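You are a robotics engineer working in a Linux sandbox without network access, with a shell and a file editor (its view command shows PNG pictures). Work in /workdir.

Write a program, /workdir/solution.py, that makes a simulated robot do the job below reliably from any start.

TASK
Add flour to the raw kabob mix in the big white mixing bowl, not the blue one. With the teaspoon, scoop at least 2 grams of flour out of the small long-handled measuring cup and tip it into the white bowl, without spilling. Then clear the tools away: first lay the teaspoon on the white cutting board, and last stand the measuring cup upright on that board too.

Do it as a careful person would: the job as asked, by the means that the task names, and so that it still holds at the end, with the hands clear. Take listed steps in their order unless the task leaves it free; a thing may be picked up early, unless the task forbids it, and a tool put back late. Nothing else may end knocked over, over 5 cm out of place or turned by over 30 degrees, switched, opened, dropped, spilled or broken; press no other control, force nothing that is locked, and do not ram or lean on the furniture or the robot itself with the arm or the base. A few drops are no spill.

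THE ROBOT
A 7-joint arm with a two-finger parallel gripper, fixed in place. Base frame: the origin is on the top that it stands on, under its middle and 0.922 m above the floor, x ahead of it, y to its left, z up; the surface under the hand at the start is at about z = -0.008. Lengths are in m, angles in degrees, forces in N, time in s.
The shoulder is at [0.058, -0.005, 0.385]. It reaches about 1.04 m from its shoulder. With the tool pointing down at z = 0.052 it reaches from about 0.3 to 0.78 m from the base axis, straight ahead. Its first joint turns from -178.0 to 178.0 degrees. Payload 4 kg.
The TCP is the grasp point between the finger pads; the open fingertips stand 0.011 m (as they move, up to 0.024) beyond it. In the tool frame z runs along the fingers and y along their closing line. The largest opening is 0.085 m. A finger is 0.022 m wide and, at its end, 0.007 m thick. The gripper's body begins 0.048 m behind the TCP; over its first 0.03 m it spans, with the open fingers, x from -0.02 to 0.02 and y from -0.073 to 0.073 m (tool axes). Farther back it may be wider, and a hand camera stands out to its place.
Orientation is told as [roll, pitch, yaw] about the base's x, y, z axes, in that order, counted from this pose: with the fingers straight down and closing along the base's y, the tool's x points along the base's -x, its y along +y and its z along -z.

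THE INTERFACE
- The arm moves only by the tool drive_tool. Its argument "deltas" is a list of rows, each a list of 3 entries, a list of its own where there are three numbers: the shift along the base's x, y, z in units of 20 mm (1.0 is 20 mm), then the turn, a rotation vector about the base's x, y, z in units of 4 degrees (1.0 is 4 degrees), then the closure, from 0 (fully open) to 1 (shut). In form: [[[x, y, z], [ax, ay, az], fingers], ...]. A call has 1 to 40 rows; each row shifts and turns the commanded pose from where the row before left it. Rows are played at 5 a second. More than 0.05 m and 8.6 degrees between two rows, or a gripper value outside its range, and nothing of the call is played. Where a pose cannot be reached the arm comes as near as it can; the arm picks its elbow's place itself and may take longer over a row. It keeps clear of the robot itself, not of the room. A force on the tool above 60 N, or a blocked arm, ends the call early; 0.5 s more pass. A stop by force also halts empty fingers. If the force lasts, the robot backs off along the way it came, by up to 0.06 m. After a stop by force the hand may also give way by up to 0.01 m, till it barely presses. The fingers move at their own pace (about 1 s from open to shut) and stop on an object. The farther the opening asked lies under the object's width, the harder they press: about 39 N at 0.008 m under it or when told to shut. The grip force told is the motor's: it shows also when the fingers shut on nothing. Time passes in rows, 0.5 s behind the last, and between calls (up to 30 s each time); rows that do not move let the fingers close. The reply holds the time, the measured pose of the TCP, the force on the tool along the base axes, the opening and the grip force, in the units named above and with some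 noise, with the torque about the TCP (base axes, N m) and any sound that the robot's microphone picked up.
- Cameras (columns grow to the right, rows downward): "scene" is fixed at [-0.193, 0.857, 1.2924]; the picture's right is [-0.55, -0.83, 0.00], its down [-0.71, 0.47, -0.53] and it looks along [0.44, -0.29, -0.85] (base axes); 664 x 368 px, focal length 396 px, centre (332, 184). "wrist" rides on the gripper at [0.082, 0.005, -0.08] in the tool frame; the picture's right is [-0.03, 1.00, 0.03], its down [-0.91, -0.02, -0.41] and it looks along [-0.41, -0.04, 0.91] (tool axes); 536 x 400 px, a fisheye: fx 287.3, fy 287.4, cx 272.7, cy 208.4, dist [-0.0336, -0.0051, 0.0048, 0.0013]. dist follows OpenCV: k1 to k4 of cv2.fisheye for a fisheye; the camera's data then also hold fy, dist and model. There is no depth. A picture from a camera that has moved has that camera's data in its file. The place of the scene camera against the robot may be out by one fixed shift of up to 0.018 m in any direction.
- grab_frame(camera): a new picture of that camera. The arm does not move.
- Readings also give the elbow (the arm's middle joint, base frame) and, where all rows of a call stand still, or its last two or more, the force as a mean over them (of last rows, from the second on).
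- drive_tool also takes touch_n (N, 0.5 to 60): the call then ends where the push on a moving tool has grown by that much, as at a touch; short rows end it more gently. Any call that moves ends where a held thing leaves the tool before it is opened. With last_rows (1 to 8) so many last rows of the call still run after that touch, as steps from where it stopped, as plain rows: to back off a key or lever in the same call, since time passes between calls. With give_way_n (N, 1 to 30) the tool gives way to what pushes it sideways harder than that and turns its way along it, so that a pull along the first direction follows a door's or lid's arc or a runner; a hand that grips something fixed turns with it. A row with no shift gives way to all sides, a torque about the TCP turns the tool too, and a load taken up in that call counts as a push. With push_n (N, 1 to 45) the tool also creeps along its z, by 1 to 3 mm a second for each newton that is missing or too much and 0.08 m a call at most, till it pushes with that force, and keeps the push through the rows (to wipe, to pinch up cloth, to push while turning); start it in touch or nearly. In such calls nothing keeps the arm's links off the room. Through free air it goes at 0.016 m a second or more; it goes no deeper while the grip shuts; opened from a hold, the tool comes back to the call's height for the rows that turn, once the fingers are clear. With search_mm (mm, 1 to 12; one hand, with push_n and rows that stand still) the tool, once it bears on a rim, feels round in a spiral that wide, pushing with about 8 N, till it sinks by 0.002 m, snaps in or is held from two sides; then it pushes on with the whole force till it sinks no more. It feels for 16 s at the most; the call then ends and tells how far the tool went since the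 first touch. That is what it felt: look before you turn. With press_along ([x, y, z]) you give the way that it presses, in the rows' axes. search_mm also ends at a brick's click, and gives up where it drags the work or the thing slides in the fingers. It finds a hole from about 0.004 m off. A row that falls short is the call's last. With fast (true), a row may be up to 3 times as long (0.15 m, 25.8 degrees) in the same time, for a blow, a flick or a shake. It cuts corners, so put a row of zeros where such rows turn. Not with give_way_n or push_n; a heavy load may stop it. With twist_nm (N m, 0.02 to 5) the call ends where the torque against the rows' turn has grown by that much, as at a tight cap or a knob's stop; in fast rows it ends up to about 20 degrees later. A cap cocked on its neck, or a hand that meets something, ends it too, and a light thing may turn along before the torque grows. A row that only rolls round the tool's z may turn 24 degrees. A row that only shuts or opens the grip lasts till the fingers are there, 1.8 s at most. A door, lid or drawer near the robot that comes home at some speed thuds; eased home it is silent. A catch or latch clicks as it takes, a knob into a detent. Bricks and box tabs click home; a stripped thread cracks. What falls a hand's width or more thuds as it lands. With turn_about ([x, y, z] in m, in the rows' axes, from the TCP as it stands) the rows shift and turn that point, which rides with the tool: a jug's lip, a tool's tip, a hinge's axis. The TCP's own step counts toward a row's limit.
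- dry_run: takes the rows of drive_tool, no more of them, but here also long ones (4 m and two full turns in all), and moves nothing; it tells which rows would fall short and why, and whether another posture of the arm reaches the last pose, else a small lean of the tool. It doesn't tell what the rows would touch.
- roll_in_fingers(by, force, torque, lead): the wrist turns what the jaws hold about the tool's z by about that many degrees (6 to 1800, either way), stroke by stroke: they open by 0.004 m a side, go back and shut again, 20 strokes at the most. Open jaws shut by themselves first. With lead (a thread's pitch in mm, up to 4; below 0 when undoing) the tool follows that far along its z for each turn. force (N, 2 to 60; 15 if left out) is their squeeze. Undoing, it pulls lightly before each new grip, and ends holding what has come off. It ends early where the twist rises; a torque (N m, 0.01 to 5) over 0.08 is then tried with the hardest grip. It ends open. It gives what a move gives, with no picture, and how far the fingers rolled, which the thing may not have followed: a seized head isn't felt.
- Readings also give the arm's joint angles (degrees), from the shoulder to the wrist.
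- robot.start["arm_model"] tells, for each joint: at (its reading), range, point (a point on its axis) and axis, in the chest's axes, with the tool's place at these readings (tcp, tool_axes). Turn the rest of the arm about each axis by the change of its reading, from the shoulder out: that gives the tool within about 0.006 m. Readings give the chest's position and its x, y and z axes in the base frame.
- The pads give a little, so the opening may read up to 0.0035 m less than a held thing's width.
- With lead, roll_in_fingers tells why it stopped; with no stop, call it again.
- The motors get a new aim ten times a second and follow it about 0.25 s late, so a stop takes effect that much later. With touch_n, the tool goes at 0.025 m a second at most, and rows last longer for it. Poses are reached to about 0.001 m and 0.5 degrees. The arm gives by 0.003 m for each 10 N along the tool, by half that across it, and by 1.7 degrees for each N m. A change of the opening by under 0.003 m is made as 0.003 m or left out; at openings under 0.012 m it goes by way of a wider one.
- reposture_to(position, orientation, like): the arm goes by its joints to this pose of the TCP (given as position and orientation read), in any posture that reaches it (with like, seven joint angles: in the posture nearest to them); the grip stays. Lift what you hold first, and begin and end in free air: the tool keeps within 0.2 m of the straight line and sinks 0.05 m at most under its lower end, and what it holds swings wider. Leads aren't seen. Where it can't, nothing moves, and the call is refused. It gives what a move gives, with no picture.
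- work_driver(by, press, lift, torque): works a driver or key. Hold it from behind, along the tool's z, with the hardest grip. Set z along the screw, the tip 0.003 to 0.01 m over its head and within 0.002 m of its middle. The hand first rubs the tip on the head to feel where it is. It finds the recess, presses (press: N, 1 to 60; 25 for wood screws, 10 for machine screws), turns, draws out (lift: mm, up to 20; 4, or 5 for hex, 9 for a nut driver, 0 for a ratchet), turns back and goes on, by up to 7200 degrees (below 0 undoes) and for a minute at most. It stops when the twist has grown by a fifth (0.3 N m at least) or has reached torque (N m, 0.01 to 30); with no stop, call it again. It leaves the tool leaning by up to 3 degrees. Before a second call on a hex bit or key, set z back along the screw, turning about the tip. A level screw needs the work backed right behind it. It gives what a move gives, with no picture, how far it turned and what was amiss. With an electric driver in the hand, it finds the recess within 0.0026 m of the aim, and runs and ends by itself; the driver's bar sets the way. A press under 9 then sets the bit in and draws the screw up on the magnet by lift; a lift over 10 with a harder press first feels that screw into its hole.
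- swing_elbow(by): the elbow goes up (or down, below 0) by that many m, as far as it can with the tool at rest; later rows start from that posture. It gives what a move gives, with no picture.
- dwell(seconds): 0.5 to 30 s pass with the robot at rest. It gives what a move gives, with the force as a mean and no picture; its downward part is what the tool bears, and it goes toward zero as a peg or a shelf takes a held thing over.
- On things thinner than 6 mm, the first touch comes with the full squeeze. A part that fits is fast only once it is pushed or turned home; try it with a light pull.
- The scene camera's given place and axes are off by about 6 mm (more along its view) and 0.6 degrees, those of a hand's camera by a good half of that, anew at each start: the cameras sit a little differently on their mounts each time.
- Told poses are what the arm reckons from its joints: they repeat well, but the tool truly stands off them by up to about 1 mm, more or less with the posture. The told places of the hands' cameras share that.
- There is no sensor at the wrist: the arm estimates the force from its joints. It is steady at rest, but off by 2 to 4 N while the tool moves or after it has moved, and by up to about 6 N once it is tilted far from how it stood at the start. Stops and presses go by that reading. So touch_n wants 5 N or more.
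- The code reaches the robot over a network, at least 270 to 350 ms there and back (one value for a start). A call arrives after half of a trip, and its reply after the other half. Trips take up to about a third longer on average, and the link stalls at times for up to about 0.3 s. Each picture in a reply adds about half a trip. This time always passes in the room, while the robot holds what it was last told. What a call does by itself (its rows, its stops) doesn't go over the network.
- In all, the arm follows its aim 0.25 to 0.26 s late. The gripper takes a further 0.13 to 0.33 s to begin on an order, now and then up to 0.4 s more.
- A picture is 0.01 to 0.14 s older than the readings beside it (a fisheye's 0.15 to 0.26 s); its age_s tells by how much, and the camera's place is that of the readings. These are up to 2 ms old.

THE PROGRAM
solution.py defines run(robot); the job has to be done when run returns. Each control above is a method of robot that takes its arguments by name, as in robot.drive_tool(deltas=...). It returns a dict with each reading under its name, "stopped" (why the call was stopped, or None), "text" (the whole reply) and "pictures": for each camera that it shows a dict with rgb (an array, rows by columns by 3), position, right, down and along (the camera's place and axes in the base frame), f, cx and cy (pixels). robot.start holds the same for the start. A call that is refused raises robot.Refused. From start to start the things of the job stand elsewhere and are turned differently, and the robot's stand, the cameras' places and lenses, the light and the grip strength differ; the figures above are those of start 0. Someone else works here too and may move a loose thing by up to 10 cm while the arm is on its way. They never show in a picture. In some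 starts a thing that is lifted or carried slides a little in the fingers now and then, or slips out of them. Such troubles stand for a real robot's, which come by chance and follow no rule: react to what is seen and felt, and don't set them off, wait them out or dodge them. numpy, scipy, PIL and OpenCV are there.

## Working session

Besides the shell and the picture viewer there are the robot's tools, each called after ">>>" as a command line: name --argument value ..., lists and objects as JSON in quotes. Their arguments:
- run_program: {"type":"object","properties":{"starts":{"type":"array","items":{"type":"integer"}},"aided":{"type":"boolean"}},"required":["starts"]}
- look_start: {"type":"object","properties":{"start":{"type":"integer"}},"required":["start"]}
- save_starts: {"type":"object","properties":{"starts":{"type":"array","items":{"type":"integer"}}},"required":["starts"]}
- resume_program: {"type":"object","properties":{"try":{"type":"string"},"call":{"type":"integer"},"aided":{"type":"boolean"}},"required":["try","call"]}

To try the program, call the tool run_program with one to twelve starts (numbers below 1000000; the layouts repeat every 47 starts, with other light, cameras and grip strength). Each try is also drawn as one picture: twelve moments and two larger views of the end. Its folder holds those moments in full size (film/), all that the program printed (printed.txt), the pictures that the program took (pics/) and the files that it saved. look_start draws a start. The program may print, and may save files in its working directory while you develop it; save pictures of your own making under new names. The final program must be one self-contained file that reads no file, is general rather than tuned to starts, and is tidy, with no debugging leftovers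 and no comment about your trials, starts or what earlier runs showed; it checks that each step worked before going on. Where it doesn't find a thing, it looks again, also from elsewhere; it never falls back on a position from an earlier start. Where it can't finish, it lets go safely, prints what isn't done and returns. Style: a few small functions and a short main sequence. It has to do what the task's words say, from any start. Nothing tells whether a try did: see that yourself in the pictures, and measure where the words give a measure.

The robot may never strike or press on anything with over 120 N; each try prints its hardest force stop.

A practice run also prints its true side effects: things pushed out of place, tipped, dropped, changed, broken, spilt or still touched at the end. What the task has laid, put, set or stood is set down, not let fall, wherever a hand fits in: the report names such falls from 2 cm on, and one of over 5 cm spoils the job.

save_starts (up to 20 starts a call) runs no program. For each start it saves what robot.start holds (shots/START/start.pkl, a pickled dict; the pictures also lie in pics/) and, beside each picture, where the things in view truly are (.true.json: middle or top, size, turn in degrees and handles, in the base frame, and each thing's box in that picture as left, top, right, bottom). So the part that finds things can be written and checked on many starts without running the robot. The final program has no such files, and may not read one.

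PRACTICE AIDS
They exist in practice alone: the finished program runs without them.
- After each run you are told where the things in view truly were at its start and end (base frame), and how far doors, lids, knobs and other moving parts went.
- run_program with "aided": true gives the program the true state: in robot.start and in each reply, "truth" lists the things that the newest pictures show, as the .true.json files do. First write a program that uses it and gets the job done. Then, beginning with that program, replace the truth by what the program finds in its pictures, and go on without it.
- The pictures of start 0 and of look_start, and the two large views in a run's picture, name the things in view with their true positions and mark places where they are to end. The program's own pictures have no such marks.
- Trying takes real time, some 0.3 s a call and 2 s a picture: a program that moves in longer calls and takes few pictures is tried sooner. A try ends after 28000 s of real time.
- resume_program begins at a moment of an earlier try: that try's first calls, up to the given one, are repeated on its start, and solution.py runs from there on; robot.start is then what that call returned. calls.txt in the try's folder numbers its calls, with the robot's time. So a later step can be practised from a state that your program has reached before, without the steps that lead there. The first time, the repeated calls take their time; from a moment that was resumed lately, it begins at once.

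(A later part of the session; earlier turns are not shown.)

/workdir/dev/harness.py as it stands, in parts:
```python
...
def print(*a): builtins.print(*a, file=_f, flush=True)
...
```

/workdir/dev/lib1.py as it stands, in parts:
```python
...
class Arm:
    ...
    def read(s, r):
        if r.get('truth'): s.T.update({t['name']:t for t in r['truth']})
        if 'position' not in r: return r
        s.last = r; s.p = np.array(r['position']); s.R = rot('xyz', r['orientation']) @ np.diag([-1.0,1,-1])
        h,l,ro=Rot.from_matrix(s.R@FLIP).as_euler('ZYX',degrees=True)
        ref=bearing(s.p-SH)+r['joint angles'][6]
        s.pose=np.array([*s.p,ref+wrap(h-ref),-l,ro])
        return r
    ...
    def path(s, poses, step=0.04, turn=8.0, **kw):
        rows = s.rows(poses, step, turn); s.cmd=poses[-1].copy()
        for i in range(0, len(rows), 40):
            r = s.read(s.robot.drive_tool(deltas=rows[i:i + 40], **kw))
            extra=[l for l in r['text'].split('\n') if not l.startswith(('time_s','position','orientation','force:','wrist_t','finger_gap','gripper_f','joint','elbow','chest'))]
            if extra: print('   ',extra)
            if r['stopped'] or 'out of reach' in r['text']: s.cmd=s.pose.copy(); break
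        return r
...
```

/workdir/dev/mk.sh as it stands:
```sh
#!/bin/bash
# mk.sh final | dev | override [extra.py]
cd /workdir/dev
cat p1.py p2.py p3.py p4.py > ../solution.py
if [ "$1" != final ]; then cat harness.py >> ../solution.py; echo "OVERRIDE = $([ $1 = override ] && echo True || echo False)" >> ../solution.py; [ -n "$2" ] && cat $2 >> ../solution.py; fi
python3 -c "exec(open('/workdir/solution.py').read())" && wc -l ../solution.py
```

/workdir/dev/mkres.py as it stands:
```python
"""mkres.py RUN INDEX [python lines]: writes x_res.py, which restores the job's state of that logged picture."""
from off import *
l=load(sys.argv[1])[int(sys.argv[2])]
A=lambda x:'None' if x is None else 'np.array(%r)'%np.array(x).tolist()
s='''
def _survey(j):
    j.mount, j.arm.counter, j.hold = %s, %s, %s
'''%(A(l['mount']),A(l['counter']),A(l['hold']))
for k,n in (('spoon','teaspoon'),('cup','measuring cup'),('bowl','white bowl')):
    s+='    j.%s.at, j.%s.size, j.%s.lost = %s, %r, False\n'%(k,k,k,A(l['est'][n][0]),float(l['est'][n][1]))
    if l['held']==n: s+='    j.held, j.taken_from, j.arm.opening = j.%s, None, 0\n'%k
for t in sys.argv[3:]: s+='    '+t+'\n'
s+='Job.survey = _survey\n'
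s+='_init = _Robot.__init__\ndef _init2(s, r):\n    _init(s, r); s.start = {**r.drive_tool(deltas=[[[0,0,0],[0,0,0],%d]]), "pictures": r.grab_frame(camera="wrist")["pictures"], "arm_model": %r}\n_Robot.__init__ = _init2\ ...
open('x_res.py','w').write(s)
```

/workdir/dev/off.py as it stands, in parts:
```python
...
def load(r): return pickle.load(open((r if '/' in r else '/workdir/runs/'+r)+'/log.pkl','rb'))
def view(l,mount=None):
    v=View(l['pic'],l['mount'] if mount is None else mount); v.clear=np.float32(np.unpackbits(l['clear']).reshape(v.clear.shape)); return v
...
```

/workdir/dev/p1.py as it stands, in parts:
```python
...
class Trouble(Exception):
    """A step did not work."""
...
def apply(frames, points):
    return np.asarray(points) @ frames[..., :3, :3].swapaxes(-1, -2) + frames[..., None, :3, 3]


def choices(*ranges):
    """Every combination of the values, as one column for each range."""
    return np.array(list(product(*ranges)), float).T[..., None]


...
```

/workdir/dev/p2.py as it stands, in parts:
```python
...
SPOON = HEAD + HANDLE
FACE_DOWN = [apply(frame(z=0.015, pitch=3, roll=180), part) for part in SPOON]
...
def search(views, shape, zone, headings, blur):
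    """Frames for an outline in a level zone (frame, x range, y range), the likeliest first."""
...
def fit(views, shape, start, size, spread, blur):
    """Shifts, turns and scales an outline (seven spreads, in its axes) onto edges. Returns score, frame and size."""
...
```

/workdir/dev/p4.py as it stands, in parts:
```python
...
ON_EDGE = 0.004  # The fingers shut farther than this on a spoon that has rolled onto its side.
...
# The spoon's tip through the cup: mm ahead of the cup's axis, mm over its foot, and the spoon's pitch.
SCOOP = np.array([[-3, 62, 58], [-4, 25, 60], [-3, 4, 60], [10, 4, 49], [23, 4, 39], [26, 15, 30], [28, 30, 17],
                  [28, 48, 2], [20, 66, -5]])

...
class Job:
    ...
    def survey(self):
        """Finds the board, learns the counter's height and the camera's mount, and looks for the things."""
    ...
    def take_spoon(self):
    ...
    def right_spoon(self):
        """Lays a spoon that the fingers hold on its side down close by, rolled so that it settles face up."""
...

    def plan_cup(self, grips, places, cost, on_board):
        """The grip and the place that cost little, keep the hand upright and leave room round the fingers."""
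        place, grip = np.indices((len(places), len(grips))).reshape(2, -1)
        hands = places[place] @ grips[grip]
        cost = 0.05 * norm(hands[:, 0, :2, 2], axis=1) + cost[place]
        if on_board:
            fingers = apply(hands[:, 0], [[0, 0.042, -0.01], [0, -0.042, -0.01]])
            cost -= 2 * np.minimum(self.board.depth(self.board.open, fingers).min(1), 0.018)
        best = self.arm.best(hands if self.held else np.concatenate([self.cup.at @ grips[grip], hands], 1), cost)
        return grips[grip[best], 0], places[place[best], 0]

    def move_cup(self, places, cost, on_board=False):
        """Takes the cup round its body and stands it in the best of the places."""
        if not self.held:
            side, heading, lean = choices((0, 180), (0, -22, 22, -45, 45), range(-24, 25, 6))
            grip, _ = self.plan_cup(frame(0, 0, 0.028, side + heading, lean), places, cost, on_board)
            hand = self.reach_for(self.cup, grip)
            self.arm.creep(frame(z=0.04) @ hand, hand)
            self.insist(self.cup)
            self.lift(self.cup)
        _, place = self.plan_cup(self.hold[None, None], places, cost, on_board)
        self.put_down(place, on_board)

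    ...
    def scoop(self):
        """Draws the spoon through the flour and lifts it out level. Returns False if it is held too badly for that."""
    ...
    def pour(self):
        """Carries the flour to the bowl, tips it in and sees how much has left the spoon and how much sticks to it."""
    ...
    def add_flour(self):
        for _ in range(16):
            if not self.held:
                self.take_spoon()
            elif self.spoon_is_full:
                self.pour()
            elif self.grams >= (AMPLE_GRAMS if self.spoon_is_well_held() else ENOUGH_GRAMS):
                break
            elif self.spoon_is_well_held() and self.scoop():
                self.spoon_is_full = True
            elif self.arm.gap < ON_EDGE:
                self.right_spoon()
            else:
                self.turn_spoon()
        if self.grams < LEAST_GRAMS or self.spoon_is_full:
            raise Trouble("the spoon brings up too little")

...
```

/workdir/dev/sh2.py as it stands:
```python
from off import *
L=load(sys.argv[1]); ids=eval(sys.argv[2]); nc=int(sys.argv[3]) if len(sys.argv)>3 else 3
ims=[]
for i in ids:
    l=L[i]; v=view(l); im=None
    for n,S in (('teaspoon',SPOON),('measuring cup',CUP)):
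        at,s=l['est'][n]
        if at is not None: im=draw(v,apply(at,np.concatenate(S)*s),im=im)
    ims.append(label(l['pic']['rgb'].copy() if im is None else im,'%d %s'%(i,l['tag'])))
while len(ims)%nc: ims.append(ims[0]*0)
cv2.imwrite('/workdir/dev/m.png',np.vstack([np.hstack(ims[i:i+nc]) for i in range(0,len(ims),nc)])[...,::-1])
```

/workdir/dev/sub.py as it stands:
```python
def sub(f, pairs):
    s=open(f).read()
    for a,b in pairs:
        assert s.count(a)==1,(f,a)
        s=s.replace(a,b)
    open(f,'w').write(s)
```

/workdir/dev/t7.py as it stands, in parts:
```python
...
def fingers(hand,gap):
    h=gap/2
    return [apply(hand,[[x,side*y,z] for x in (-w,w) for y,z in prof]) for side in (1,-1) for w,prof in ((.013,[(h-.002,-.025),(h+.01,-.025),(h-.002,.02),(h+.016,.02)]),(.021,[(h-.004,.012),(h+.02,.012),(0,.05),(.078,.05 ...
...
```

```bash
cd /workdir/dev; cat > t28.py <<'E'
from off import *
import glob,os
for d in sorted(glob.glob('../runs/05[0-4]*')):
    n=os.path.basename(d)
    try: L=load(n)
    except Exception: continue
    ids=[i for i,l in enumerate(L) if 'see_face' in l['stack']][::2]
    for i in ids:
        V=[view(L[i]),view(L[i+1])]; at,s=L[i]['est']['teaspoon']; r=[]
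        for sp in ([.004,.004,0,3,0,8,.01],[.004,.004,0,3,0,14,.01],[.004,.004,.001,3,1,14,.01]):
            r.append([round(float(fit(V,S,at,s,sp,1)[0]),2) for S in (SPOON,FACE_DOWN)])
        t=L[i+1]['truth']['teaspoon']
        print(n,i,t.get('tilt'),t['foot_top_z'],r)
E
python3 t28.py; python3 sh2.py 054_start268 '[5,6,15,16,22,23]' 2
```

```text
052_start46 0 176 [-0.005, 0.017] [[0.2, 0.36], [0.2, 0.36], [0.2, 0.36]]
052_start46 8 13 [-0.005, 0.016] [[0.4, 0.2], [0.4, 0.23], [0.41, 0.25]]
053_start46 0 176 [-0.005, 0.017] [[0.2, 0.35], [0.2, 0.35], [0.22, 0.35]]
053_start46 14 176 [-0.005, 0.017] [[0.16, 0.3], [0.16, 0.3], [0.18, 0.3]]
053_start46 23 18 [-0.006, 0.017] [[0.32, 0.15], [0.32, 0.16], [0.32, 0.18]]
053_start46 25 18 [-0.006, 0.017] [[0.36, 0.19], [0.36, 0.19], [0.37, 0.2]]
054_start268 3 176 [-0.008, 0.015] [[0.21, 0.29], [0.24, 0.29], [0.22, 0.3]]
054_start268 15 155 [-0.019, 0.021] [[0.32, 0.23], [0.32, 0.27], [0.32, 0.31]]
054_start268 22 13 [-0.008, 0.013] [[0.29, 0.25], [0.29, 0.25], [0.3, 0.26]]
```

```bash
cd /workdir/dev; python3 - <<'E'
from sub import sub
sub('p4.py',[
('''        if not self.held:
            self.take_spoon()
        if self.arm.gap < ON_EDGE:
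            self.right_spoon()
            self.take_spoon()
        x, y, heading = choices(np.arange(-0.18''','''        self.hold_spoon()
        x, y, heading = choices(np.arange(-0.18'''),
('''    def plan_cup(self''','''    def hold_spoon(self):
        """Takes the spoon unless it is held, and anew if it has rolled onto its side in the fingers."""
        for _ in range(3):
            if not self.held:
                self.take_spoon()
            if self.arm.gap > ON_EDGE:
                return
            self.right_spoon()
        raise Trouble("the teaspoon keeps rolling in the fingers")

    def plan_cup(self'''),
('''            if not self.held:
                self.take_spoon()
            elif self.spoon_is_full:
                self.pour()
''','''            if self.spoon_is_full:
                self.pour()
            elif not self.held or self.arm.gap <= ON_EDGE:
                self.hold_spoon()
'''),
('''            elif self.arm.gap < ON_EDGE:
                self.right_spoon()
            else:
''','''            else:
'''),
])
E
cat > x_scoop.py <<'E'
def _run(robot):
    job = Job(robot); job.survey(); arm = job.arm
    d0 = arm.drive
    def drive(*hands, **k):
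        if k.get('turn') != 2.5: return d0(*hands, **k)
        for i, h in enumerate(hands):
            d0(h, **k)
            t = _T['teaspoon']; at = arm.hand @ inv(job.hold)
            print(i + 5, arm.reading['force'], arm.gap, arm.reading['gripper_force'], ((apply(inv(at), [t['centre']])[0] - [0, 0, .007]) * 1000).round(1), round(t['tilt'] - np.degrees(np.arccos(at[2, 2])), 1), np.round(_T['measuring cup of flour']['centre'], 4))
    arm.drive = drive
    job.scoop()
E
python3 mkres.py 048_start268 20; ./mk.sh dev "x_res.py x_scoop.py"
```

```text
1204 ../solution.py
```

>>> resume_program --try "048_start268" --call 87 --aided true

```text
start 268: the program ran to its end; ended at 257 s after 36 calls; force stops 0; side effects: spilled 3 ml or g; teaspoon is still touched; something was spilt; picture: runs/057_start268/film.png
truly, at the start (base frame, m): teaspoon middle [0.467, 0.517, 0.003], turned 48.0 degrees; measuring cup of flour middle [0.615, 0.577, 0.018], turned 59.0 degrees; mixing bowl middle [0.761, 0.344, 0.053], turned -167.0 degrees; cutting board middle [0.244, 0.801, 0.001], turned -39.0 degrees; bamboo skewer middle [0.354, 0.629, 0.009], turned 50.0 degrees; bamboo skewer middle [0.342, 0.636, 0.009], turned 51.0 degrees; bamboo skewer middle [0.351, 0.636, 0.009], turned 51.0 degrees; bamboo skewer middle [0.338, 0.642, 0.009], turned 52.0 degrees; bamboo skewer middle [0.335, 0.649, 0.009], turned 53.0 degrees
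truly, at the end (base frame, m): teaspoon middle [0.547, 0.557, 0.05], turned -9.0 degrees; measuring cup of flour middle [0.616, 0.578, 0.018], turned 61.0 degrees; mixing bowl middle [0.761, 0.344, 0.053], turned -167.0 degrees; cutting board middle [0.244, 0.801, 0.001], turned -39.0 degrees; bamboo skewer middle [0.354, 0.629, 0.009], turned 50.0 degrees; bamboo skewer middle [0.351, 0.636, 0.009], turned 51.0 degrees; piece of red onion middle [0.436, 0.742, 0.015], turned 62.0 degrees; bamboo skewer middle [0.342, 0.636, 0.009], turned 51.0 degrees; bamboo skewer middle [0.338, 0.642, 0.009], turned 52.0 degrees; bamboo skewer middle [0.335, 0.649, 0.009], turned 53.0 degrees; piece of red onion middle [0.476, 0.796, 0.015], turned 42.0 degrees; tomato wedge middle [0.349, 0.727, 0.02], turned 121.0 degrees; tomato wedge middle [0.391, 0.769, 0.02], turned -71.0 degrees; tomato wedge middle [0.42, 0.799, 0.02], turned -64.0 degrees; piece of green pepper middle [0.328, 0.738, 0.019], turned -102.0 degrees; piece of green pepper middle [0.293, 0.714, 0.018], turned -100.0 degrees
```

```bash
cd /workdir/dev; cut -c1-150 ../runs/057_start268/dbg.txt
```

```text
    best scoop room 26 [[-32.0, 57.0, -74.0], [48.0, 53.0, -103.0]]
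#0 scoop 219.2 [ 37  68  -2  46 -30  56 -73] 0.0067 58.6
    hold [0.29] [6.2 0.3 2.5] [ 0.3 -2.2 -1.9] [-0.3  0.1  0.4] -0.5
#1 scoop/insist 219.2 [ 37  68  -2  46 -30  56 -73] 0.0067 58.6
    check measuring cup True [0.5] ([2.0, 0.3, -1.0], 0.6, -0.003) 0
5 [-0.1, 0.5, 0.0] 0.0067 58.8 [ 0.2 -0.2  0.3] -0.8 [0.616 0.576 0.018]
6 [0.4, 0.1, 0.4] 0.0067 58.4 [ 0.6  0.6 -0.3] -0.8 [0.616 0.576 0.018]
7 [0.3, -0.4, -0.7] 0.0067 58.7 [-0.   0.2 -0.1] -0.7 [0.616 0.576 0.018]
8 [-0.6, 0.0, 1.4] 0.0067 58.8 [-0.3  0.1  0.1] -0.7 [0.616 0.576 0.018]
9 [-0.9, 0.5, 1.8] 0.0067 58.9 [0.6 0.  0.7] -0.6 [0.616 0.576 0.018]
10 [-1.4, 0.0, 1.4] 0.0067 58.5 [0.6 0.5 0.6] -0.1 [0.617 0.576 0.018]
11 [-1.3, -0.1, 3.0] 0.0067 58.8 [-0.   0.4  0. ] -0.5 [0.617 0.576 0.018]
12 [-0.6, 2.0, 2.7] 0.0067 58.9 [-0.2  0.2 -0.3] -0.3 [0.619 0.575 0.018]
13 [-2.1, 1.7, 3.9] 0.0067 59.2 [-0.   0.8  0.3] -1.1 [0.62  0.575 0.018]
14 [-0.1, 1.8, 4.0] 0.0067 58.8 [ 0.1 -0.1  0.3] -0.6 [0.621 0.575 0.018]
15 [0.3, 0.9, 4.8] 0.0067 58.6 [-0.  -0.1  0.1] -0.9 [0.621 0.575 0.018]
16 [0.3, 0.6, 4.8] 0.0067 58.6 [0.5 0.3 0.3] -0.9 [0.62  0.576 0.018]
17 [-0.3, 0.8, 3.5] 0.0067 58.7 [0.2 0.3 1. ] -1.2 [0.618 0.577 0.018]
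18 [-2.0, 0.8, 0.2] 0.0067 58.9 [0.  0.5 0.4] -1.3 [0.616 0.578 0.018]
19 [-1.3, 1.8, 0.9] 0.0067 58.6 [-0.2  0.1  0.3] -1.6 [0.616 0.578 0.018]
20 [-1.4, 0.8, 1.3] 0.0067 59.5 [-0.1 -0.   0.3] -0.8 [0.616 0.578 0.018]
21 [-1.9, 1.9, 0.9] 0.0067 58.4 [0.6 0.2 1.1] -1.3 [0.616 0.578 0.018]
22 [-2.3, 1.6, 1.8] 0.0067 58.5 [-0.1  0.   0.3] -1.4 [0.616 0.578 0.018]
23 [-1.8, 1.5, 1.6] 0.0067 58.1 [-0.3  0.2  0.5] -1.3 [0.616 0.578 0.018]
24 [-3.0, 2.1, 2.7] 0.0067 58.6 [0.2 0.8 0.3] -0.5 [0.616 0.578 0.018]
25 [-2.7, 0.7, 1.6] 0.0067 59.7 [ 0.4 -0.1  0.8] -1.2 [0.616 0.578 0.018]
26 [-2.9, -0.4, 1.6] 0.0067 58.7 [0.2 0.2 0.2] -0.7 [0.616 0.578 0.018]
27 [-1.7, 0.6, 1.6] 0.0067 59.6 [0.1 0.7 0.4] -0.9 [0.616 0.578 0.018]
28 [-2.7, 2.3, 1.8] 0.0067 58.9 [ 0.6 -0.2  0.3] -0.2 [0.616 0.578 0.018]
29 [-3.0, 1.9, 1.1] 0.0067 59.2 [-0.   0.1  0.2] 1.4 [0.616 0.578 0.018]
30 [-4.4, 0.1, 1.4] 0.0067 59.0 [-0.2  0.2  0.5] 1.5 [0.616 0.578 0.018]
31 [-3.7, 2.0, 0.6] 0.0067 58.1 [-3.   0.6  0.5] 0.9 [0.616 0.578 0.018]
32 [-3.5, 2.1, 0.6] 0.0067 58.7 [-3.1  0.3 -0.3] 0.0 [0.616 0.578 0.018]
END 257.2 0.0
```

```bash
cd /workdir/dev; cat > t29.py <<'E'
import glob,os,re,numpy as np
rows=[]
for d in sorted(glob.glob('../runs/0*')):
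    f=d+'/dbg.txt'
    if not os.path.exists(f): continue
    T=open(f).read().split('\n'); n=os.path.basename(d)
    low=[float(t.split()[1]) for i,t in enumerate(T) if t.startswith('    lower') and re.search('(straddle_spoon|lift)/insist',T[i+1])]
    cal=[t.split(']')[1].split() for t in T if 'calib' in t]
    err=None
    if cal and cal[0][1]!='{}':
        try: err=round((float(cal[0][0])-float(cal[0][1]))*1000,1)
        except: pass
    slip=any('left the tool' in t and 'scoop/insist' in T[i-2] for i,t in enumerate(T))
    w=[t.split()[1].split('/')[0] for t in T if 'weigh' in t]
    if low: rows.append((n,round(float(np.median(low)),1),err,slip,float(w[0]) if w else None))
print([r[:3] for r in rows if r[2] is not None])
print([r for r in rows if r[3]])
l=np.array([r[1] for r in rows if int(r[0][:3])>=18]); print(len(l),np.percentile(l,[0,5,25,50,75,90,95,100]))
W=np.array([(r[1],r[4]) for r in rows if r[4] and int(r[0][:3])>=18])
for a,b in ((-9,-.2),(-.2,.3),(.3,.7),(.7,1.1),(1.1,9)):
    m=(W[:,0]>=a)&(W[:,0]<b); print(a,b,m.sum(),W[m,1].mean().round(2))
E
python3 t29.py
```

```text
[('010_start3', 0.2, -0.1), ('010_start7', 0.1, 0.0), ('013_start1', 0.8, 0.4), ('013_start13', 1.1, -0.3), ('013_start18', -1.1, 2.2), ('013_start2', 1.9, -2.4), ('013_start33', -1.2, 1.3), ('014_start1', 0.0, 0.9), ('014_start13', 0.9, -0.2), ('014_start14', 1.1, -0.5), ('014_start18', -0.3, 1.4), ('014_start2', 2.3, -2.9), ('014_start20', -0.2, 0.2), ('014_start33', 0.2, -0.1), ('019_start10', 0.5, 0.2), ('019_start11', -0.5, 1.2), ('019_start27', 0.7, 0.2), ('019_start4', 1.0, -0.5), ('019_start5', 0.2, -0.2), ('019_start6', 0.9, 0.7), ('020_start10', -0.1, 0.8), ('020_start11', 0.9, 0.0), ('020_start4', 0.3, 0.0), ('020_start5', -0.3, 0.4), ('020_start6', 0.5, 1.0), ('029_start141',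 0.4, 0.3), ('029_start151', 0.2, 0.4), ('029_start152', 1.0, -0.6), ('029_start159', 0.6, -0.4), ('029_start164', 0.5, 0.4), ('029_start167', 0.7, -0.8), ('047_start263', 1.5, -1.1), ('047_start264', 0.6, 0.1), ('047_start265', 0.4, 0.3), ('047_start266', 1.8, -1.4), ('047_start267', 0.9, -1.0), ('047_start46', 0.6, 0.4)]
[('018_start8', 0.8, None, True, 0.92), ('030_start33', -0.4, None, True, 2.81), ('048_start268', 1.2, None, True, 2.21), ('054_start268', 1.2, None, True, 1.26)]
115 [-0.8  -0.4   0.2   0.6   0.8   1.2   1.59  3.1 ]
-9 -0.2 6 3.0
-0.2 0.3 19 2.51
0.3 0.7 31 2.98
0.7 1.1 30 2.81
1.1 9 11 2.56
```

```bash
cd /workdir/dev; python3 - <<'E'
from sub import sub
sub('p4.py',[
('''SCOOP = np.array([[-3, 62, 58], [-4, 25, 60], [-3, 4, 60], [10, 4, 49], [23, 4, 39], [26, 15, 30], [28, 30, 17],
''','''SCOOP = np.array([[-3, 62, 58], [-4, 25, 60], [-3, 5, 60], [10, 5.5, 49], [23, 6, 39], [26, 16, 30], [28, 30, 17],
'''),
])
E
./mk.sh dev "x_res.py x_scoop.py"
```

```text
1204 ../solution.py
```

>>> resume_program --try "048_start268" --call 87 --aided true

```text
start 268: the program ran to its end; ended at 256 s after 36 calls; force stops 0; side effects: teaspoon is still touched; something was spilt; picture: runs/058_start268/film.png
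truly, at the start (base frame, m): teaspoon middle [0.467, 0.517, 0.003], turned 48.0 degrees; measuring cup of flour middle [0.615, 0.577, 0.018], turned 59.0 degrees; mixing bowl middle [0.761, 0.344, 0.053], turned -167.0 degrees; cutting board middle [0.244, 0.801, 0.001], turned -39.0 degrees; bamboo skewer middle [0.354, 0.629, 0.009], turned 50.0 degrees; bamboo skewer middle [0.342, 0.636, 0.009], turned 51.0 degrees; bamboo skewer middle [0.351, 0.636, 0.009], turned 51.0 degrees; bamboo skewer middle [0.338, 0.642, 0.009], turned 52.0 degrees; bamboo skewer middle [0.335, 0.649, 0.009], turned 53.0 degrees
truly, at the end (base frame, m): teaspoon middle [0.549, 0.556, 0.051], turned -8.0 degrees; measuring cup of flour middle [0.616, 0.576, 0.018], turned 59.0 degrees; mixing bowl middle [0.761, 0.344, 0.053], turned -167.0 degrees; cutting board middle [0.244, 0.801, 0.001], turned -39.0 degrees; bamboo skewer middle [0.354, 0.629, 0.009], turned 50.0 degrees; bamboo skewer middle [0.351, 0.636, 0.009], turned 51.0 degrees; bamboo skewer middle [0.342, 0.636, 0.009], turned 51.0 degrees; piece of red onion middle [0.436, 0.742, 0.015], turned 62.0 degrees; bamboo skewer middle [0.338, 0.642, 0.009], turned 52.0 degrees; bamboo skewer middle [0.335, 0.649, 0.009], turned 53.0 degrees; piece of red onion middle [0.476, 0.796, 0.015], turned 42.0 degrees; tomato wedge middle [0.349, 0.727, 0.02], turned 121.0 degrees; tomato wedge middle [0.391, 0.769, 0.02], turned -71.0 degrees; tomato wedge middle [0.42, 0.799, 0.02], turned -64.0 degrees; piece of green pepper middle [0.328, 0.738, 0.019], turned -102.0 degrees; piece of green pepper middle [0.293, 0.714, 0.018], turned -100.0 degrees
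```

```bash
cd /workdir/dev; cut -c1-150 ../runs/058_start268/dbg.txt | head -24
```

```text
    best scoop room 28 [[-32.0, 57.0, -74.0], [48.0, 53.0, -103.0]]
#0 scoop 219.1 [ 37  68  -2  46 -30  56 -74] 0.0067 58.8
    hold [0.33] [ 2.8 -0.4  2.7] [ 1.2 -2.3 -2.3] [ 0.  -0.8  0.5] -1.4
#1 scoop/insist 219.1 [ 37  68  -2  46 -30  56 -74] 0.0067 58.8
    check measuring cup True [0.48] ([2.2, 0.4, -1.0], 0.5, -0.003) 0
5 [-0.8, 0.7, 0.0] 0.0067 59.2 [-0.5 -0.3  0.9] -0.9 [0.616 0.576 0.018]
6 [-0.7, 0.5, 0.0] 0.0067 58.5 [-0.  -0.2  0.8] -0.8 [0.616 0.576 0.018]
7 [-1.0, 0.7, -0.9] 0.0067 59.0 [-0.8 -0.5  1.2] -0.8 [0.616 0.576 0.018]
8 [-1.5, 1.4, -0.1] 0.0067 58.7 [-0.6  0.2  0.5] -0.9 [0.616 0.576 0.018]
9 [-1.6, 2.0, -0.5] 0.0067 59.0 [-0.9 -0.9  1.2] -0.3 [0.616 0.576 0.018]
10 [-2.1, 0.5, -0.4] 0.0067 59.5 [-0.7 -0.7  0.7] -0.9 [0.616 0.576 0.018]
11 [-1.2, 1.3, -0.3] 0.0067 59.0 [-1.  -0.7  0.7] -0.5 [0.616 0.576 0.018]
12 [-1.3, 1.6, 0.7] 0.0067 58.5 [-0.6 -0.9  0.7] -1.0 [0.616 0.576 0.018]
13 [-2.3, 2.1, 0.5] 0.0067 59.1 [-0.4 -0.4  0.7] -1.2 [0.616 0.576 0.018]
14 [-1.1, 2.5, 0.9] 0.0067 59.4 [-0.9 -0.3  1. ] -0.8 [0.616 0.576 0.018]
15 [-1.6, 2.7, 0.7] 0.0067 59.2 [-0.6 -1.   0.9] -0.9 [0.616 0.576 0.018]
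16 [-1.3, 1.2, 0.4] 0.0067 59.0 [-0.8 -0.6  0.9] -1.1 [0.616 0.576 0.018]
17 [-1.0, 1.0, 1.6] 0.0067 58.9 [-0.4 -0.3  0.5] -0.9 [0.616 0.576 0.018]
18 [-2.1, 0.5, 1.6] 0.0067 59.1 [-0.1 -0.2  0.4] -0.8 [0.616 0.576 0.018]
19 [-2.3, 0.6, 0.5] 0.0067 59.6 [-0.4 -0.3  0.5] -0.5 [0.616 0.576 0.018]
20 [-2.1, 1.4, 0.4] 0.0067 59.1 [-1.  -0.6  1. ] -0.8 [0.616 0.576 0.018]
21 [-3.2, 2.4, -0.8] 0.0067 58.9 [-0.5 -0.2  0.3] -0.2 [0.616 0.576 0.018]
22 [-2.8, 1.8, -1.7] 0.0067 58.7 [-0.8  0.2  1. ] -0.5 [0.616 0.576 0.018]
23 [-2.8, 2.3, 0.1] 0.0067 59.2 [-0.9 -0.6  0.9] -0.4 [0.616 0.576 0.018]
```

```bash
cd /workdir/dev; ./mk.sh dev
```

```text
1181 ../solution.py
```

>>> run_program --starts '[282,283,284,285,286,287,288,289,290,291,292,293]'

```text
start 282: the simulator could not run this start; take another

start 283: the program ran to its end; ended at 878 s after 357 calls; force stops 0; side effects: none; picture: runs/059_start283/film.png
truly, at the start (base frame, m): teaspoon middle [0.555, 0.627, -0.003], turned -120.0 degrees; measuring cup of flour middle [0.455, 0.412, 0.012], turned 149.0 degrees; mixing bowl middle [0.739, 0.234, 0.047], turned -169.0 degrees; cutting board middle [0.288, 0.869, -0.004], turned -39.0 degrees; pastry brush middle [0.508, 0.053, -0.004], turned 153.0 degrees; pillar candle middle [0.796, 0.002, 0.354], turned -57.0 degrees; bowl of cilantro chutney middle [0.544, -0.105, 0.019], turned -39.0 degrees; spare baking sheet middle [0.291, -0.067, 0.002], turned -39.0 degrees; raw kabob mix middle [0.739, 0.234, 0.016]
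truly, at the end (base frame, m): teaspoon middle [0.169, 0.837, 0.009], turned 110.0 degrees; measuring cup of flour middle [0.266, 0.729, 0.024], turned 141.0 degrees; mixing bowl middle [0.742, 0.229, 0.047], turned -167.0 degrees; cutting board middle [0.288, 0.869, -0.004], turned -39.0 degrees; piece of green pepper middle [0.335, 0.786, 0.014], turned -100.0 degrees; bamboo skewer middle [0.375, 0.724, 0.004], turned 53.0 degrees; bamboo skewer middle [0.379, 0.717, 0.004], turned 52.0 degrees; bamboo skewer middle [0.382, 0.711, 0.004], turned 51.0 degrees; bamboo skewer middle [0.391, 0.711, 0.004], turned 50.0 degrees; bamboo skewer middle [0.394, 0.705, 0.004], turned 50.0 degrees; piece of green pepper middle [0.294, 0.817, 0.01], turned -41.0 degrees; piece of green pepper middle [0.368, 0.81, 0.013], turned -103.0 degrees; tomato wedge middle [0.388, 0.798, 0.015], turned 121.0 degrees; piece of green pepper middle [0.297, 0.854, 0.015], turned -73.0 degrees; piece of green pepper middle [0.342, 0.842, 0.01], turned -65.0 degrees; short zucchini piece middle [0.252, 0.856, 0.014], turned -166.0 degrees

start 284: the program ran to its end; ended at 257 s after 97 calls; force stops 0; side effects: none; picture: runs/059_start284/film.png
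truly, at the start (base frame, m): teaspoon middle [0.59, 0.416, -0.001], turned 37.0 degrees; measuring cup of flour middle [0.645, 0.229, 0.015], turned 41.0 degrees; mixing bowl middle [0.862, 0.058, 0.051], turned 74.0 degrees; cutting board middle [0.352, 0.677, -0.002], turned -50.0 degrees; bamboo skewer middle [0.433, 0.476, 0.006], turned 38.0 degrees; bamboo skewer middle [0.421, 0.486, 0.006], turned 40.0 degrees; bamboo skewer middle [0.43, 0.484, 0.006], turned 39.0 degrees; bamboo skewer middle [0.419, 0.493, 0.006], turned 41.0 degrees; bamboo skewer middle [0.416, 0.501, 0.006], turned 41.0 degrees; piece of green pepper middle [0.386, 0.577, 0.015], turned -112.0 degrees; tomato wedge middle [0.445, 0.577, 0.018], turned 110.0 degrees; piece of green pepper middle [0.425, 0.593, 0.016], turned -115.0 degrees; piece of green pepper middle [0.348, 0.62, 0.013], turned -53.0 degrees; piece of green pepper middle [0.403, 0.636, 0.012], turned -75.0 degrees
truly, at the end (base frame, m): teaspoon middle [0.189, 0.667, 0.011], turned 110.0 degrees; measuring cup of flour middle [0.308, 0.554, 0.027], turned -45.0 degrees; mixing bowl middle [0.862, 0.058, 0.051], turned 74.0 degrees; cutting board middle [0.352, 0.677, -0.002], turned -50.0 degrees; piece of green pepper middle [0.348, 0.62, 0.013], turned -53.0 degrees; short zucchini piece middle [0.31, 0.672, 0.016], turned -178.0 degrees; piece of green pepper middle [0.386, 0.577, 0.015], turned -112.0 degrees; piece of green pepper middle [0.359, 0.66, 0.017], turned -86.0 degrees; piece of green pepper middle [0.355, 0.697, 0.023], turned -98.0 degrees; piece of green pepper middle [0.382, 0.664, 0.013], turned -26.0 degrees; piece of green pepper middle [0.403, 0.636, 0.012], turned -75.0 degrees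; piece of green pepper middle [0.425, 0.593, 0.016], turned -115.0 degrees; piece of green pepper middle [0.305, 0.718, 0.012], turned -57.0 degrees; piece of green pepper middle [0.374, 0.705, 0.017], turned -133.0 degrees; piece of green pepper middle [0.355, 0.728, 0.014], turned -123.0 degrees; bamboo skewer middle [0.416, 0.501, 0.006], turned 41.0 degrees

start 285: the program ran to its end; ended at 264 s after 93 calls; force stops 0; side effects: none; picture: runs/059_start285/film.png
truly, at the start (base frame, m): teaspoon middle [0.49, 0.355, -0.002], turned 105.0 degrees; measuring cup of flour middle [0.526, 0.179, 0.013], turned -138.0 degrees; mixing bowl middle [0.828, 0.237, 0.047], turned -144.0 degrees; cutting board middle [0.373, 0.733, -0.003], turned -51.0 degrees; pastry brush middle [0.42, -0.13, -0.004], turned 134.0 degrees; pillar candle middle [0.668, -0.208, 0.354], turned -43.0 degrees
truly, at the end (base frame, m): teaspoon middle [0.219, 0.745, 0.009], turned 131.0 degrees; measuring cup of flour middle [0.323, 0.622, 0.024], turned -65.0 degrees; mixing bowl middle [0.828, 0.237, 0.047], turned -144.0 degrees; cutting board middle [0.373, 0.733, -0.003], turned -51.0 degrees; piece of green pepper middle [0.369, 0.679, 0.011], turned -54.0 degrees; short zucchini piece middle [0.334, 0.728, 0.015], turned -179.0 degrees; piece of green pepper middle [0.403, 0.639, 0.013], turned -113.0 degrees; piece of green pepper middle [0.379, 0.716, 0.015], turned -87.0 degrees; piece of green pepper middle [0.376, 0.75, 0.021], turned -98.0 degrees; piece of green pepper middle [0.402, 0.72, 0.011], turned -27.0 degrees; piece of green pepper middle [0.421, 0.693, 0.011], turned -76.0 degrees; piece of green pepper middle [0.33, 0.772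, 0.01], turned -58.0 degrees; piece of green pepper middle [0.44, 0.652, 0.014], turned -116.0 degrees; piece of green pepper middle [0.394, 0.758, 0.016], turned -136.0 degrees; piece of green pepper middle [0.377, 0.78, 0.013], turned -124.0 degrees; tomato wedge middle [0.458, 0.637, 0.016], turned 109.0 degrees

start 286: the program ran to its end; ended at 317 s after 107 calls; force stops 0; side effects: none; picture: runs/059_start286/film.png
truly, at the start (base frame, m): teaspoon middle [0.592, 0.402, 0.0], turned 103.0 degrees; measuring cup of flour middle [0.544, 0.265, 0.015], turned -113.0 degrees; mixing bowl middle [0.752, 0.107, 0.05], turned -17.0 degrees; cutting board middle [0.397, 0.737, -0.002], turned -49.0 degrees; pastry brush middle [0.477, -0.09, -0.001], turned 82.0 degrees; pillar candle middle [0.791, -0.247, 0.367], turned -56.0 degrees; potted orchid middle [0.871, -0.106, 0.503], turned -65.0 degrees; raw kabob mix middle [0.752, 0.107, 0.019]; bowl of cilantro chutney middle [0.478, -0.284, 0.022], turned -49.0 degrees
truly, at the end (base frame, m): teaspoon middle [0.227, 0.745, 0.011], turned 112.0 degrees; measuring cup of flour middle [0.344, 0.616, 0.026], turned -47.0 degrees; mixing bowl middle [0.752, 0.107, 0.05], turned -17.0 degrees; cutting board middle [0.397, 0.737, -0.002], turned -49.0 degrees; piece of green pepper middle [0.394, 0.681, 0.012], turned -51.0 degrees; short zucchini piece middle [0.356, 0.73, 0.016], turned -176.0 degrees; piece of green pepper middle [0.431, 0.64, 0.016], turned -110.0 degrees; piece of green pepper middle [0.404, 0.72, 0.017], turned -84.0 degrees; piece of green pepper middle [0.4, 0.756, 0.023], turned -95.0 degrees; piece of green pepper middle [0.427, 0.725, 0.012],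 turned -24.0 degrees; piece of green pepper middle [0.35, 0.775, 0.012], turned -55.0 degrees; piece of green pepper middle [0.449, 0.698, 0.013], turned -74.0 degrees; piece of green pepper middle [0.47, 0.657, 0.016], turned -112.0 degrees; piece of green pepper middle [0.418, 0.765, 0.018], turned -133.0 degrees; piece of green pepper middle [0.399, 0.787, 0.015], turned -121.0 degrees; bamboo skewer middle [0.463, 0.566, 0.006], turned 43.0 degrees

start 287: the program ran to its end; ended at 286 s after 102 calls; force stops 0; side effects: none; picture: runs/059_start287/film.png
truly, at the start (base frame, m): teaspoon middle [0.485, 0.409, -0.002], turned 52.0 degrees; measuring cup of flour middle [0.644, 0.368, 0.013], turned -174.0 degrees; mixing bowl middle [0.746, 0.081, 0.049], turned 53.0 degrees; cutting board middle [0.324, 0.714, -0.003], turned -47.0 degrees; pillar candle middle [0.745, -0.223, 0.364], turned -80.0 degrees; pastry brush middle [0.418, -0.147, -0.004], turned 147.0 degrees; potted orchid middle [0.849, -0.094, 0.501], turned -55.0 degrees; bowl of cilantro chutney middle [0.433, -0.304, 0.02], turned -47.0 degrees; raw kabob mix middle [0.746, 0.081, 0.017]
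truly, at the end (base frame, m): teaspoon middle [0.17, 0.715, 0.01], turned 122.0 degrees; measuring cup of flour middle [0.291, 0.592, 0.025], turned -49.0 degrees; mixing bowl middle [0.746, 0.081, 0.049], turned 53.0 degrees; cutting board middle [0.324, 0.714, -0.003], turned -47.0 degrees; piece of green pepper middle [0.324, 0.66, 0.011], turned -50.0 degrees; short zucchini piece middle [0.284, 0.708, 0.015], turned -174.0 degrees; piece of green pepper middle [0.362, 0.621, 0.013], turned -109.0 degrees; piece of green pepper middle [0.332, 0.698, 0.016], turned -83.0 degrees; piece of green pepper middle [0.327, 0.733, 0.022], turned -95.0 degrees; piece of green pepper middle [0.354, 0.703, 0.011], turned -23.0 degrees; piece of green pepper middle [0.376, 0.677, 0.011], turned -72.0 degrees; piece of green pepper middle [0.399, 0.637, 0.015], turned -112.0 degrees; piece of green pepper middle [0.342, 0.741, 0.016], turned -131.0 degrees; piece of green pepper middle [0.276, 0.752, 0.011], turned -55.0 degrees; piece of green pepper middle [0.323, 0.763, 0.013], turned -120.0 degrees; tomato wedge middle [0.418, 0.622, 0.017], turned 113.0 degrees

start 288: the program ran to its end; ended at 456 s after 187 calls; force stops 0; side effects: none; picture: runs/059_start288/film.png
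truly, at the start (base frame, m): teaspoon middle [0.415, 0.506, 0.001], turned 51.0 degrees; measuring cup of flour middle [0.505, 0.438, 0.016], turned 7.0 degrees; mixing bowl middle [0.695, 0.215, 0.051], turned 46.0 degrees; cutting board middle [0.214, 0.784, 0.0], turned -38.0 degrees; pillar candle middle [0.781, -0.066, 0.361], turned -11.0 degrees; pastry brush middle [0.415, -0.022, 0.0], turned 138.0 degrees; potted orchid middle [0.821, 0.065, 0.495], turned -24.0 degrees; raw kabob mix middle [0.694, 0.215, 0.02]; bowl of cilantro chutney middle [0.474, -0.188, 0.023], turned -38.0 degrees
truly, at the end (base frame, m): teaspoon middle [0.062, 0.752, 0.013], turned 123.0 degrees; measuring cup of flour middle [0.187, 0.658, 0.028], turned -33.0 degrees; mixing bowl middle [0.695, 0.215, 0.051], turned 46.0 degrees; cutting board middle [0.214, 0.784, 0.0], turned -38.0 degrees; piece of green pepper middle [0.221, 0.729, 0.014], turned -41.0 degrees; short zucchini piece middle [0.176, 0.77, 0.018], turned -166.0 degrees; piece of green pepper middle [0.264, 0.697, 0.017], turned -100.0 degrees; piece of green pepper middle [0.224, 0.77, 0.019], turned -73.0 degrees; piece of green pepper middle [0.214, 0.803, 0.024], turned -85.0 degrees; piece of green pepper middle [0.245, 0.779, 0.014], turned -14.0 degrees; piece of green pepper middle [0.271, 0.756, 0.014], turned -63.0 degrees; piece of green pepper middle [0.162, 0.813, 0.014], turned -45.0 degrees; piece of green pepper middle [0.299, 0.721, 0.017], turned -103.0 degrees; piece of green pepper middle [0.23, 0.815, 0.019], turned -122.0 degrees; piece of green pepper middle [0.208, 0.833, 0.017], turned -111.0 degrees; bamboo skewer middle [0.307, 0.632, 0.008], turned 53.0 degrees

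start 289: the program ran to its end; ended at 338 s after 133 calls; force stops 0; side effects: none; picture: runs/059_start289/film.png
truly, at the start (base frame, m): teaspoon middle [0.413, 0.511, 0.004], turned -130.0 degrees; measuring cup of flour middle [0.492, 0.417, 0.019], turned -112.0 degrees; mixing bowl middle [0.76, 0.351, 0.055], turned -137.0 degrees; cutting board middle [0.184, 0.772, 0.003], turned -39.0 degrees; bamboo skewer middle [0.295, 0.6, 0.011], turned 49.0 degrees; bamboo skewer middle [0.291, 0.606, 0.011], turned 50.0 degrees; bamboo skewer middle [0.282, 0.606, 0.011], turned 51.0 degrees; bamboo skewer middle [0.279, 0.613, 0.011], turned 51.0 degrees; bamboo skewer middle [0.275, 0.619, 0.011], turned 52.0 degrees; tomato wedge middle [0.288, 0.695, 0.022], turned 121.0 degrees; piece of red onion middle [0.374, 0.706, 0.017], turned 61.0 degrees; piece of green pepper middle [0.233, 0.685, 0.02], turned -101.0 degrees; piece of green pepper middle [0.267, 0.707, 0.021], turned -103.0 degrees; tomato wedge middle [0.33, 0.735, 0.022], turned -72.0 degrees
truly, at the end (base frame, m): teaspoon middle [0.03, 0.751, 0.016], turned 129.0 degrees; measuring cup of flour middle [0.159, 0.659, 0.031], turned -23.0 degrees; mixing bowl middle [0.76, 0.351, 0.055], turned -137.0 degrees; cutting board middle [0.184, 0.772, 0.003], turned -39.0 degrees; short zucchini piece middle [0.146, 0.759, 0.022], turned -167.0 degrees; piece of green pepper middle [0.19, 0.718, 0.017], turned -42.0 degrees; piece of green pepper middle [0.196, 0.755, 0.024], turned -70.0 degrees; piece of green pepper middle [0.233, 0.685, 0.02], turned -101.0 degrees; piece of green pepper middle [0.184, 0.79, 0.031], turned -84.0 degrees; piece of green pepper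 middle [0.214, 0.766, 0.018], turned -15.0 degrees; piece of green pepper middle [0.13, 0.802, 0.017], turned -47.0 degrees; piece of green pepper middle [0.239, 0.742, 0.017], turned -66.0 degrees; piece of green pepper middle [0.197, 0.801, 0.025], turned -125.0 degrees; piece of green pepper middle [0.267, 0.707, 0.021], turned -103.0 degrees; piece of green pepper middle [0.177, 0.819, 0.02], turned -112.0 degrees; tomato wedge middle [0.288, 0.695, 0.022], turned 121.0 degrees

start 290: the program ran to its end; ended at 312 s after 117 calls; force stops 0; side effects: none; picture: runs/059_start290/film.png
truly, at the start (base frame, m): teaspoon middle [0.471, 0.547, -0.002], turned 47.0 degrees; measuring cup of flour middle [0.494, 0.39, 0.013], turned -89.0 degrees; mixing bowl middle [0.642, 0.179, 0.049], turned -151.0 degrees; cutting board middle [0.263, 0.828, -0.003], turned -40.0 degrees; raw kabob mix middle [0.642, 0.179, 0.017]; bamboo skewer middle [0.367, 0.656, 0.004], turned 48.0 degrees; bamboo skewer middle [0.364, 0.662, 0.004], turned 49.0 degrees; bamboo skewer middle [0.355, 0.662, 0.004], turned 50.0 degrees; bamboo skewer middle [0.352, 0.669, 0.004], turned 51.0 degrees
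truly, at the end (base frame, m): teaspoon middle [0.108, 0.794, 0.009], turned 128.0 degrees; measuring cup of flour middle [0.229, 0.692, 0.025], turned 155.0 degrees; mixing bowl middle [0.642, 0.179, 0.049], turned -151.0 degrees; cutting board middle [0.263, 0.828, -0.003], turned -40.0 degrees; piece of green pepper middle [0.309, 0.741, 0.014], turned -101.0 degrees; bamboo skewer middle [0.348, 0.675, 0.004], turned 52.0 degrees; bamboo skewer middle [0.352, 0.669, 0.004], turned 51.0 degrees; piece of green pepper middle [0.267, 0.773, 0.01], turned -42.0 degrees; bamboo skewer middle [0.355, 0.662, 0.004], turned 50.0 degrees; bamboo skewer middle [0.364, 0.662, 0.004], turned 49.0 degrees; bamboo skewer middle [0.367, 0.656, 0.004], turned 48.0 degrees; piece of green pepper middle [0.344, 0.764, 0.014], turned -103.0 degrees; tomato wedge middle [0.364, 0.753, 0.016], turned 120.0 degrees; piece of green pepper middle [0.271, 0.813, 0.016], turned -75.0 degrees; piece of green pepper middle [0.318, 0.799, 0.011], turned -65.0 degrees; short zucchini piece middle [0.224, 0.813, 0.014], turned -167.0 degrees

start 291: the program ran to its end; ended at 267 s after 93 calls; force stops 0; side effects: none; picture: runs/059_start291/film.png
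truly, at the start (base frame, m): teaspoon middle [0.585, 0.561, 0.005], turned 121.0 degrees; measuring cup of flour middle [0.595, 0.394, 0.02], turned -118.0 degrees; mixing bowl middle [0.756, 0.18, 0.055], turned 150.0 degrees; cutting board middle [0.286, 0.789, 0.003], turned -42.0 degrees; pillar candle middle [0.773, -0.129, 0.37], turned -37.0 degrees; pastry brush middle [0.46, -0.028, 0.003], turned 88.0 degrees; potted orchid middle [0.854, -0.003, 0.507], turned -33.0 degrees; raw kabob mix middle [0.756, 0.179, 0.024]; bowl of cilantro chutney middle [0.484, -0.216, 0.027], turned -42.0 degrees
truly, at the end (base frame, m): teaspoon middle [0.121, 0.778, 0.016], turned 129.0 degrees; measuring cup of flour middle [0.25, 0.68, 0.031], turned -24.0 degrees; mixing bowl middle [0.756, 0.18, 0.055], turned 150.0 degrees; cutting board middle [0.286, 0.789, 0.003], turned -42.0 degrees; piece of green pepper middle [0.29, 0.734, 0.018], turned -45.0 degrees; short zucchini piece middle [0.247, 0.778, 0.021], turned -170.0 degrees; piece of green pepper middle [0.332, 0.698, 0.02], turned -104.0 degrees; piece of green pepper middle [0.296, 0.774, 0.022], turned -78.0 degrees; piece of green pepper middle [0.286, 0.807, 0.028], turned -89.0 degrees; piece of green pepper middle [0.317, 0.781, 0.018], turned -18.0 degrees; piece of green pepper middle [0.342, 0.757, 0.017], turned -67.0 degrees; piece of green pepper middle [0.236, 0.822, 0.017], turned -49.0 degrees; piece of green pepper middle [0.368, 0.719, 0.021], turned -107.0 degrees; piece of green pepper middle [0.304, 0.819, 0.024], turned -127.0 degrees; bamboo skewer middle [0.371, 0.63, 0.011], turned 50.0 degrees; bamboo skewer middle [0.375, 0.623, 0.011], turned 49.0 degrees

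start 292: the program ran to its end; ended at 213 s after 79 calls; force stops 0; side effects: none; picture: runs/059_start292/film.png
truly, at the start (base frame, m): teaspoon middle [0.6, 0.498, 0.005], turned -27.0 degrees; measuring cup of flour middle [0.574, 0.343, 0.02], turned -20.0 degrees; mixing bowl middle [0.724, 0.144, 0.056], turned 34.0 degrees; cutting board middle [0.341, 0.76, 0.004], turned -47.0 degrees; pillar candle middle [0.727, -0.164, 0.376], turned -38.0 degrees; potted orchid middle [0.859, -0.086, 0.508], turned -17.0 degrees; pastry brush middle [0.456, -0.067, 0.004], turned 82.0 degrees; bowl of cilantro chutney middle [0.455, -0.258, 0.027], turned -47.0 degrees; raw kabob mix middle [0.723, 0.144, 0.024]
truly, at the end (base frame, m): teaspoon middle [0.186, 0.767, 0.017], turned 121.0 degrees; measuring cup of flour middle [0.302, 0.636, 0.032], turned -48.0 degrees; mixing bowl middle [0.724, 0.144, 0.056], turned 34.0 degrees; cutting board middle [0.341, 0.76, 0.004], turned -47.0 degrees; piece of green pepper middle [0.342, 0.704, 0.019], turned -49.0 degrees; short zucchini piece middle [0.302, 0.753, 0.023], turned -175.0 degrees; piece of green pepper middle [0.382, 0.664, 0.021], turned -108.0 degrees; piece of green pepper middle [0.35, 0.743, 0.023], turned -83.0 degrees; piece of green pepper middle [0.343, 0.779, 0.03], turned -93.0 degrees; piece of green pepper middle [0.372, 0.748, 0.018], turned -22.0 degrees; piece of green pepper middle [0.395, 0.721, 0.019], turned -72.0 degrees; piece of green pepper middle [0.419, 0.681, 0.022], turned -111.0 degrees; piece of green pepper middle [0.293, 0.798, 0.018], turned -55.0 degrees; piece of green pepper middle [0.359, 0.788, 0.025], turned -132.0 degrees; piece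 of green pepper middle [0.341, 0.81, 0.021], turned -119.0 degrees; tomato wedge middle [0.439, 0.666, 0.024], turned 113.0 degrees

start 293: the program ran to its end; ended at 309 s after 113 calls; force stops 0; side effects: none; picture: runs/059_start293/film.png
truly, at the start (base frame, m): teaspoon middle [0.457, 0.534, 0.004], turned 42.0 degrees; measuring cup of flour middle [0.535, 0.461, 0.019], turned 100.0 degrees; mixing bowl middle [0.729, 0.244, 0.054], turned -100.0 degrees; cutting board middle [0.254, 0.83, 0.003], turned -39.0 degrees
truly, at the end (base frame, m): teaspoon middle [0.1, 0.815, 0.016], turned 130.0 degrees; measuring cup of flour middle [0.258, 0.7, 0.031], turned 120.0 degrees; mixing bowl middle [0.729, 0.244, 0.054], turned -100.0 degrees; cutting board middle [0.254, 0.83, 0.003], turned -39.0 degrees; piece of green pepper middle [0.305, 0.743, 0.019], turned -101.0 degrees; bamboo skewer middle [0.348, 0.677, 0.011], turned 53.0 degrees; bamboo skewer middle [0.352, 0.67, 0.011], turned 52.0 degrees; bamboo skewer middle [0.356, 0.663, 0.011], turned 51.0 degrees; bamboo skewer middle [0.365, 0.663, 0.011], turned 50.0 degrees; bamboo skewer middle [0.368, 0.657, 0.011], turned 49.0 degrees; piece of green pepper middle [0.262, 0.776, 0.017], turned -41.0 degrees; piece of green pepper middle [0.339, 0.764, 0.02], turned -104.0 degrees; tomato wedge middle [0.361, 0.753, 0.022], turned 121.0 degrees; piece of green pepper middle [0.311, 0.8, 0.017], turned -64.0 degrees; piece of green pepper middle [0.266, 0.814, 0.022], turned -72.0 degrees; short zucchini piece middle [0.216, 0.817, 0.021], turned -167.0 degrees
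```

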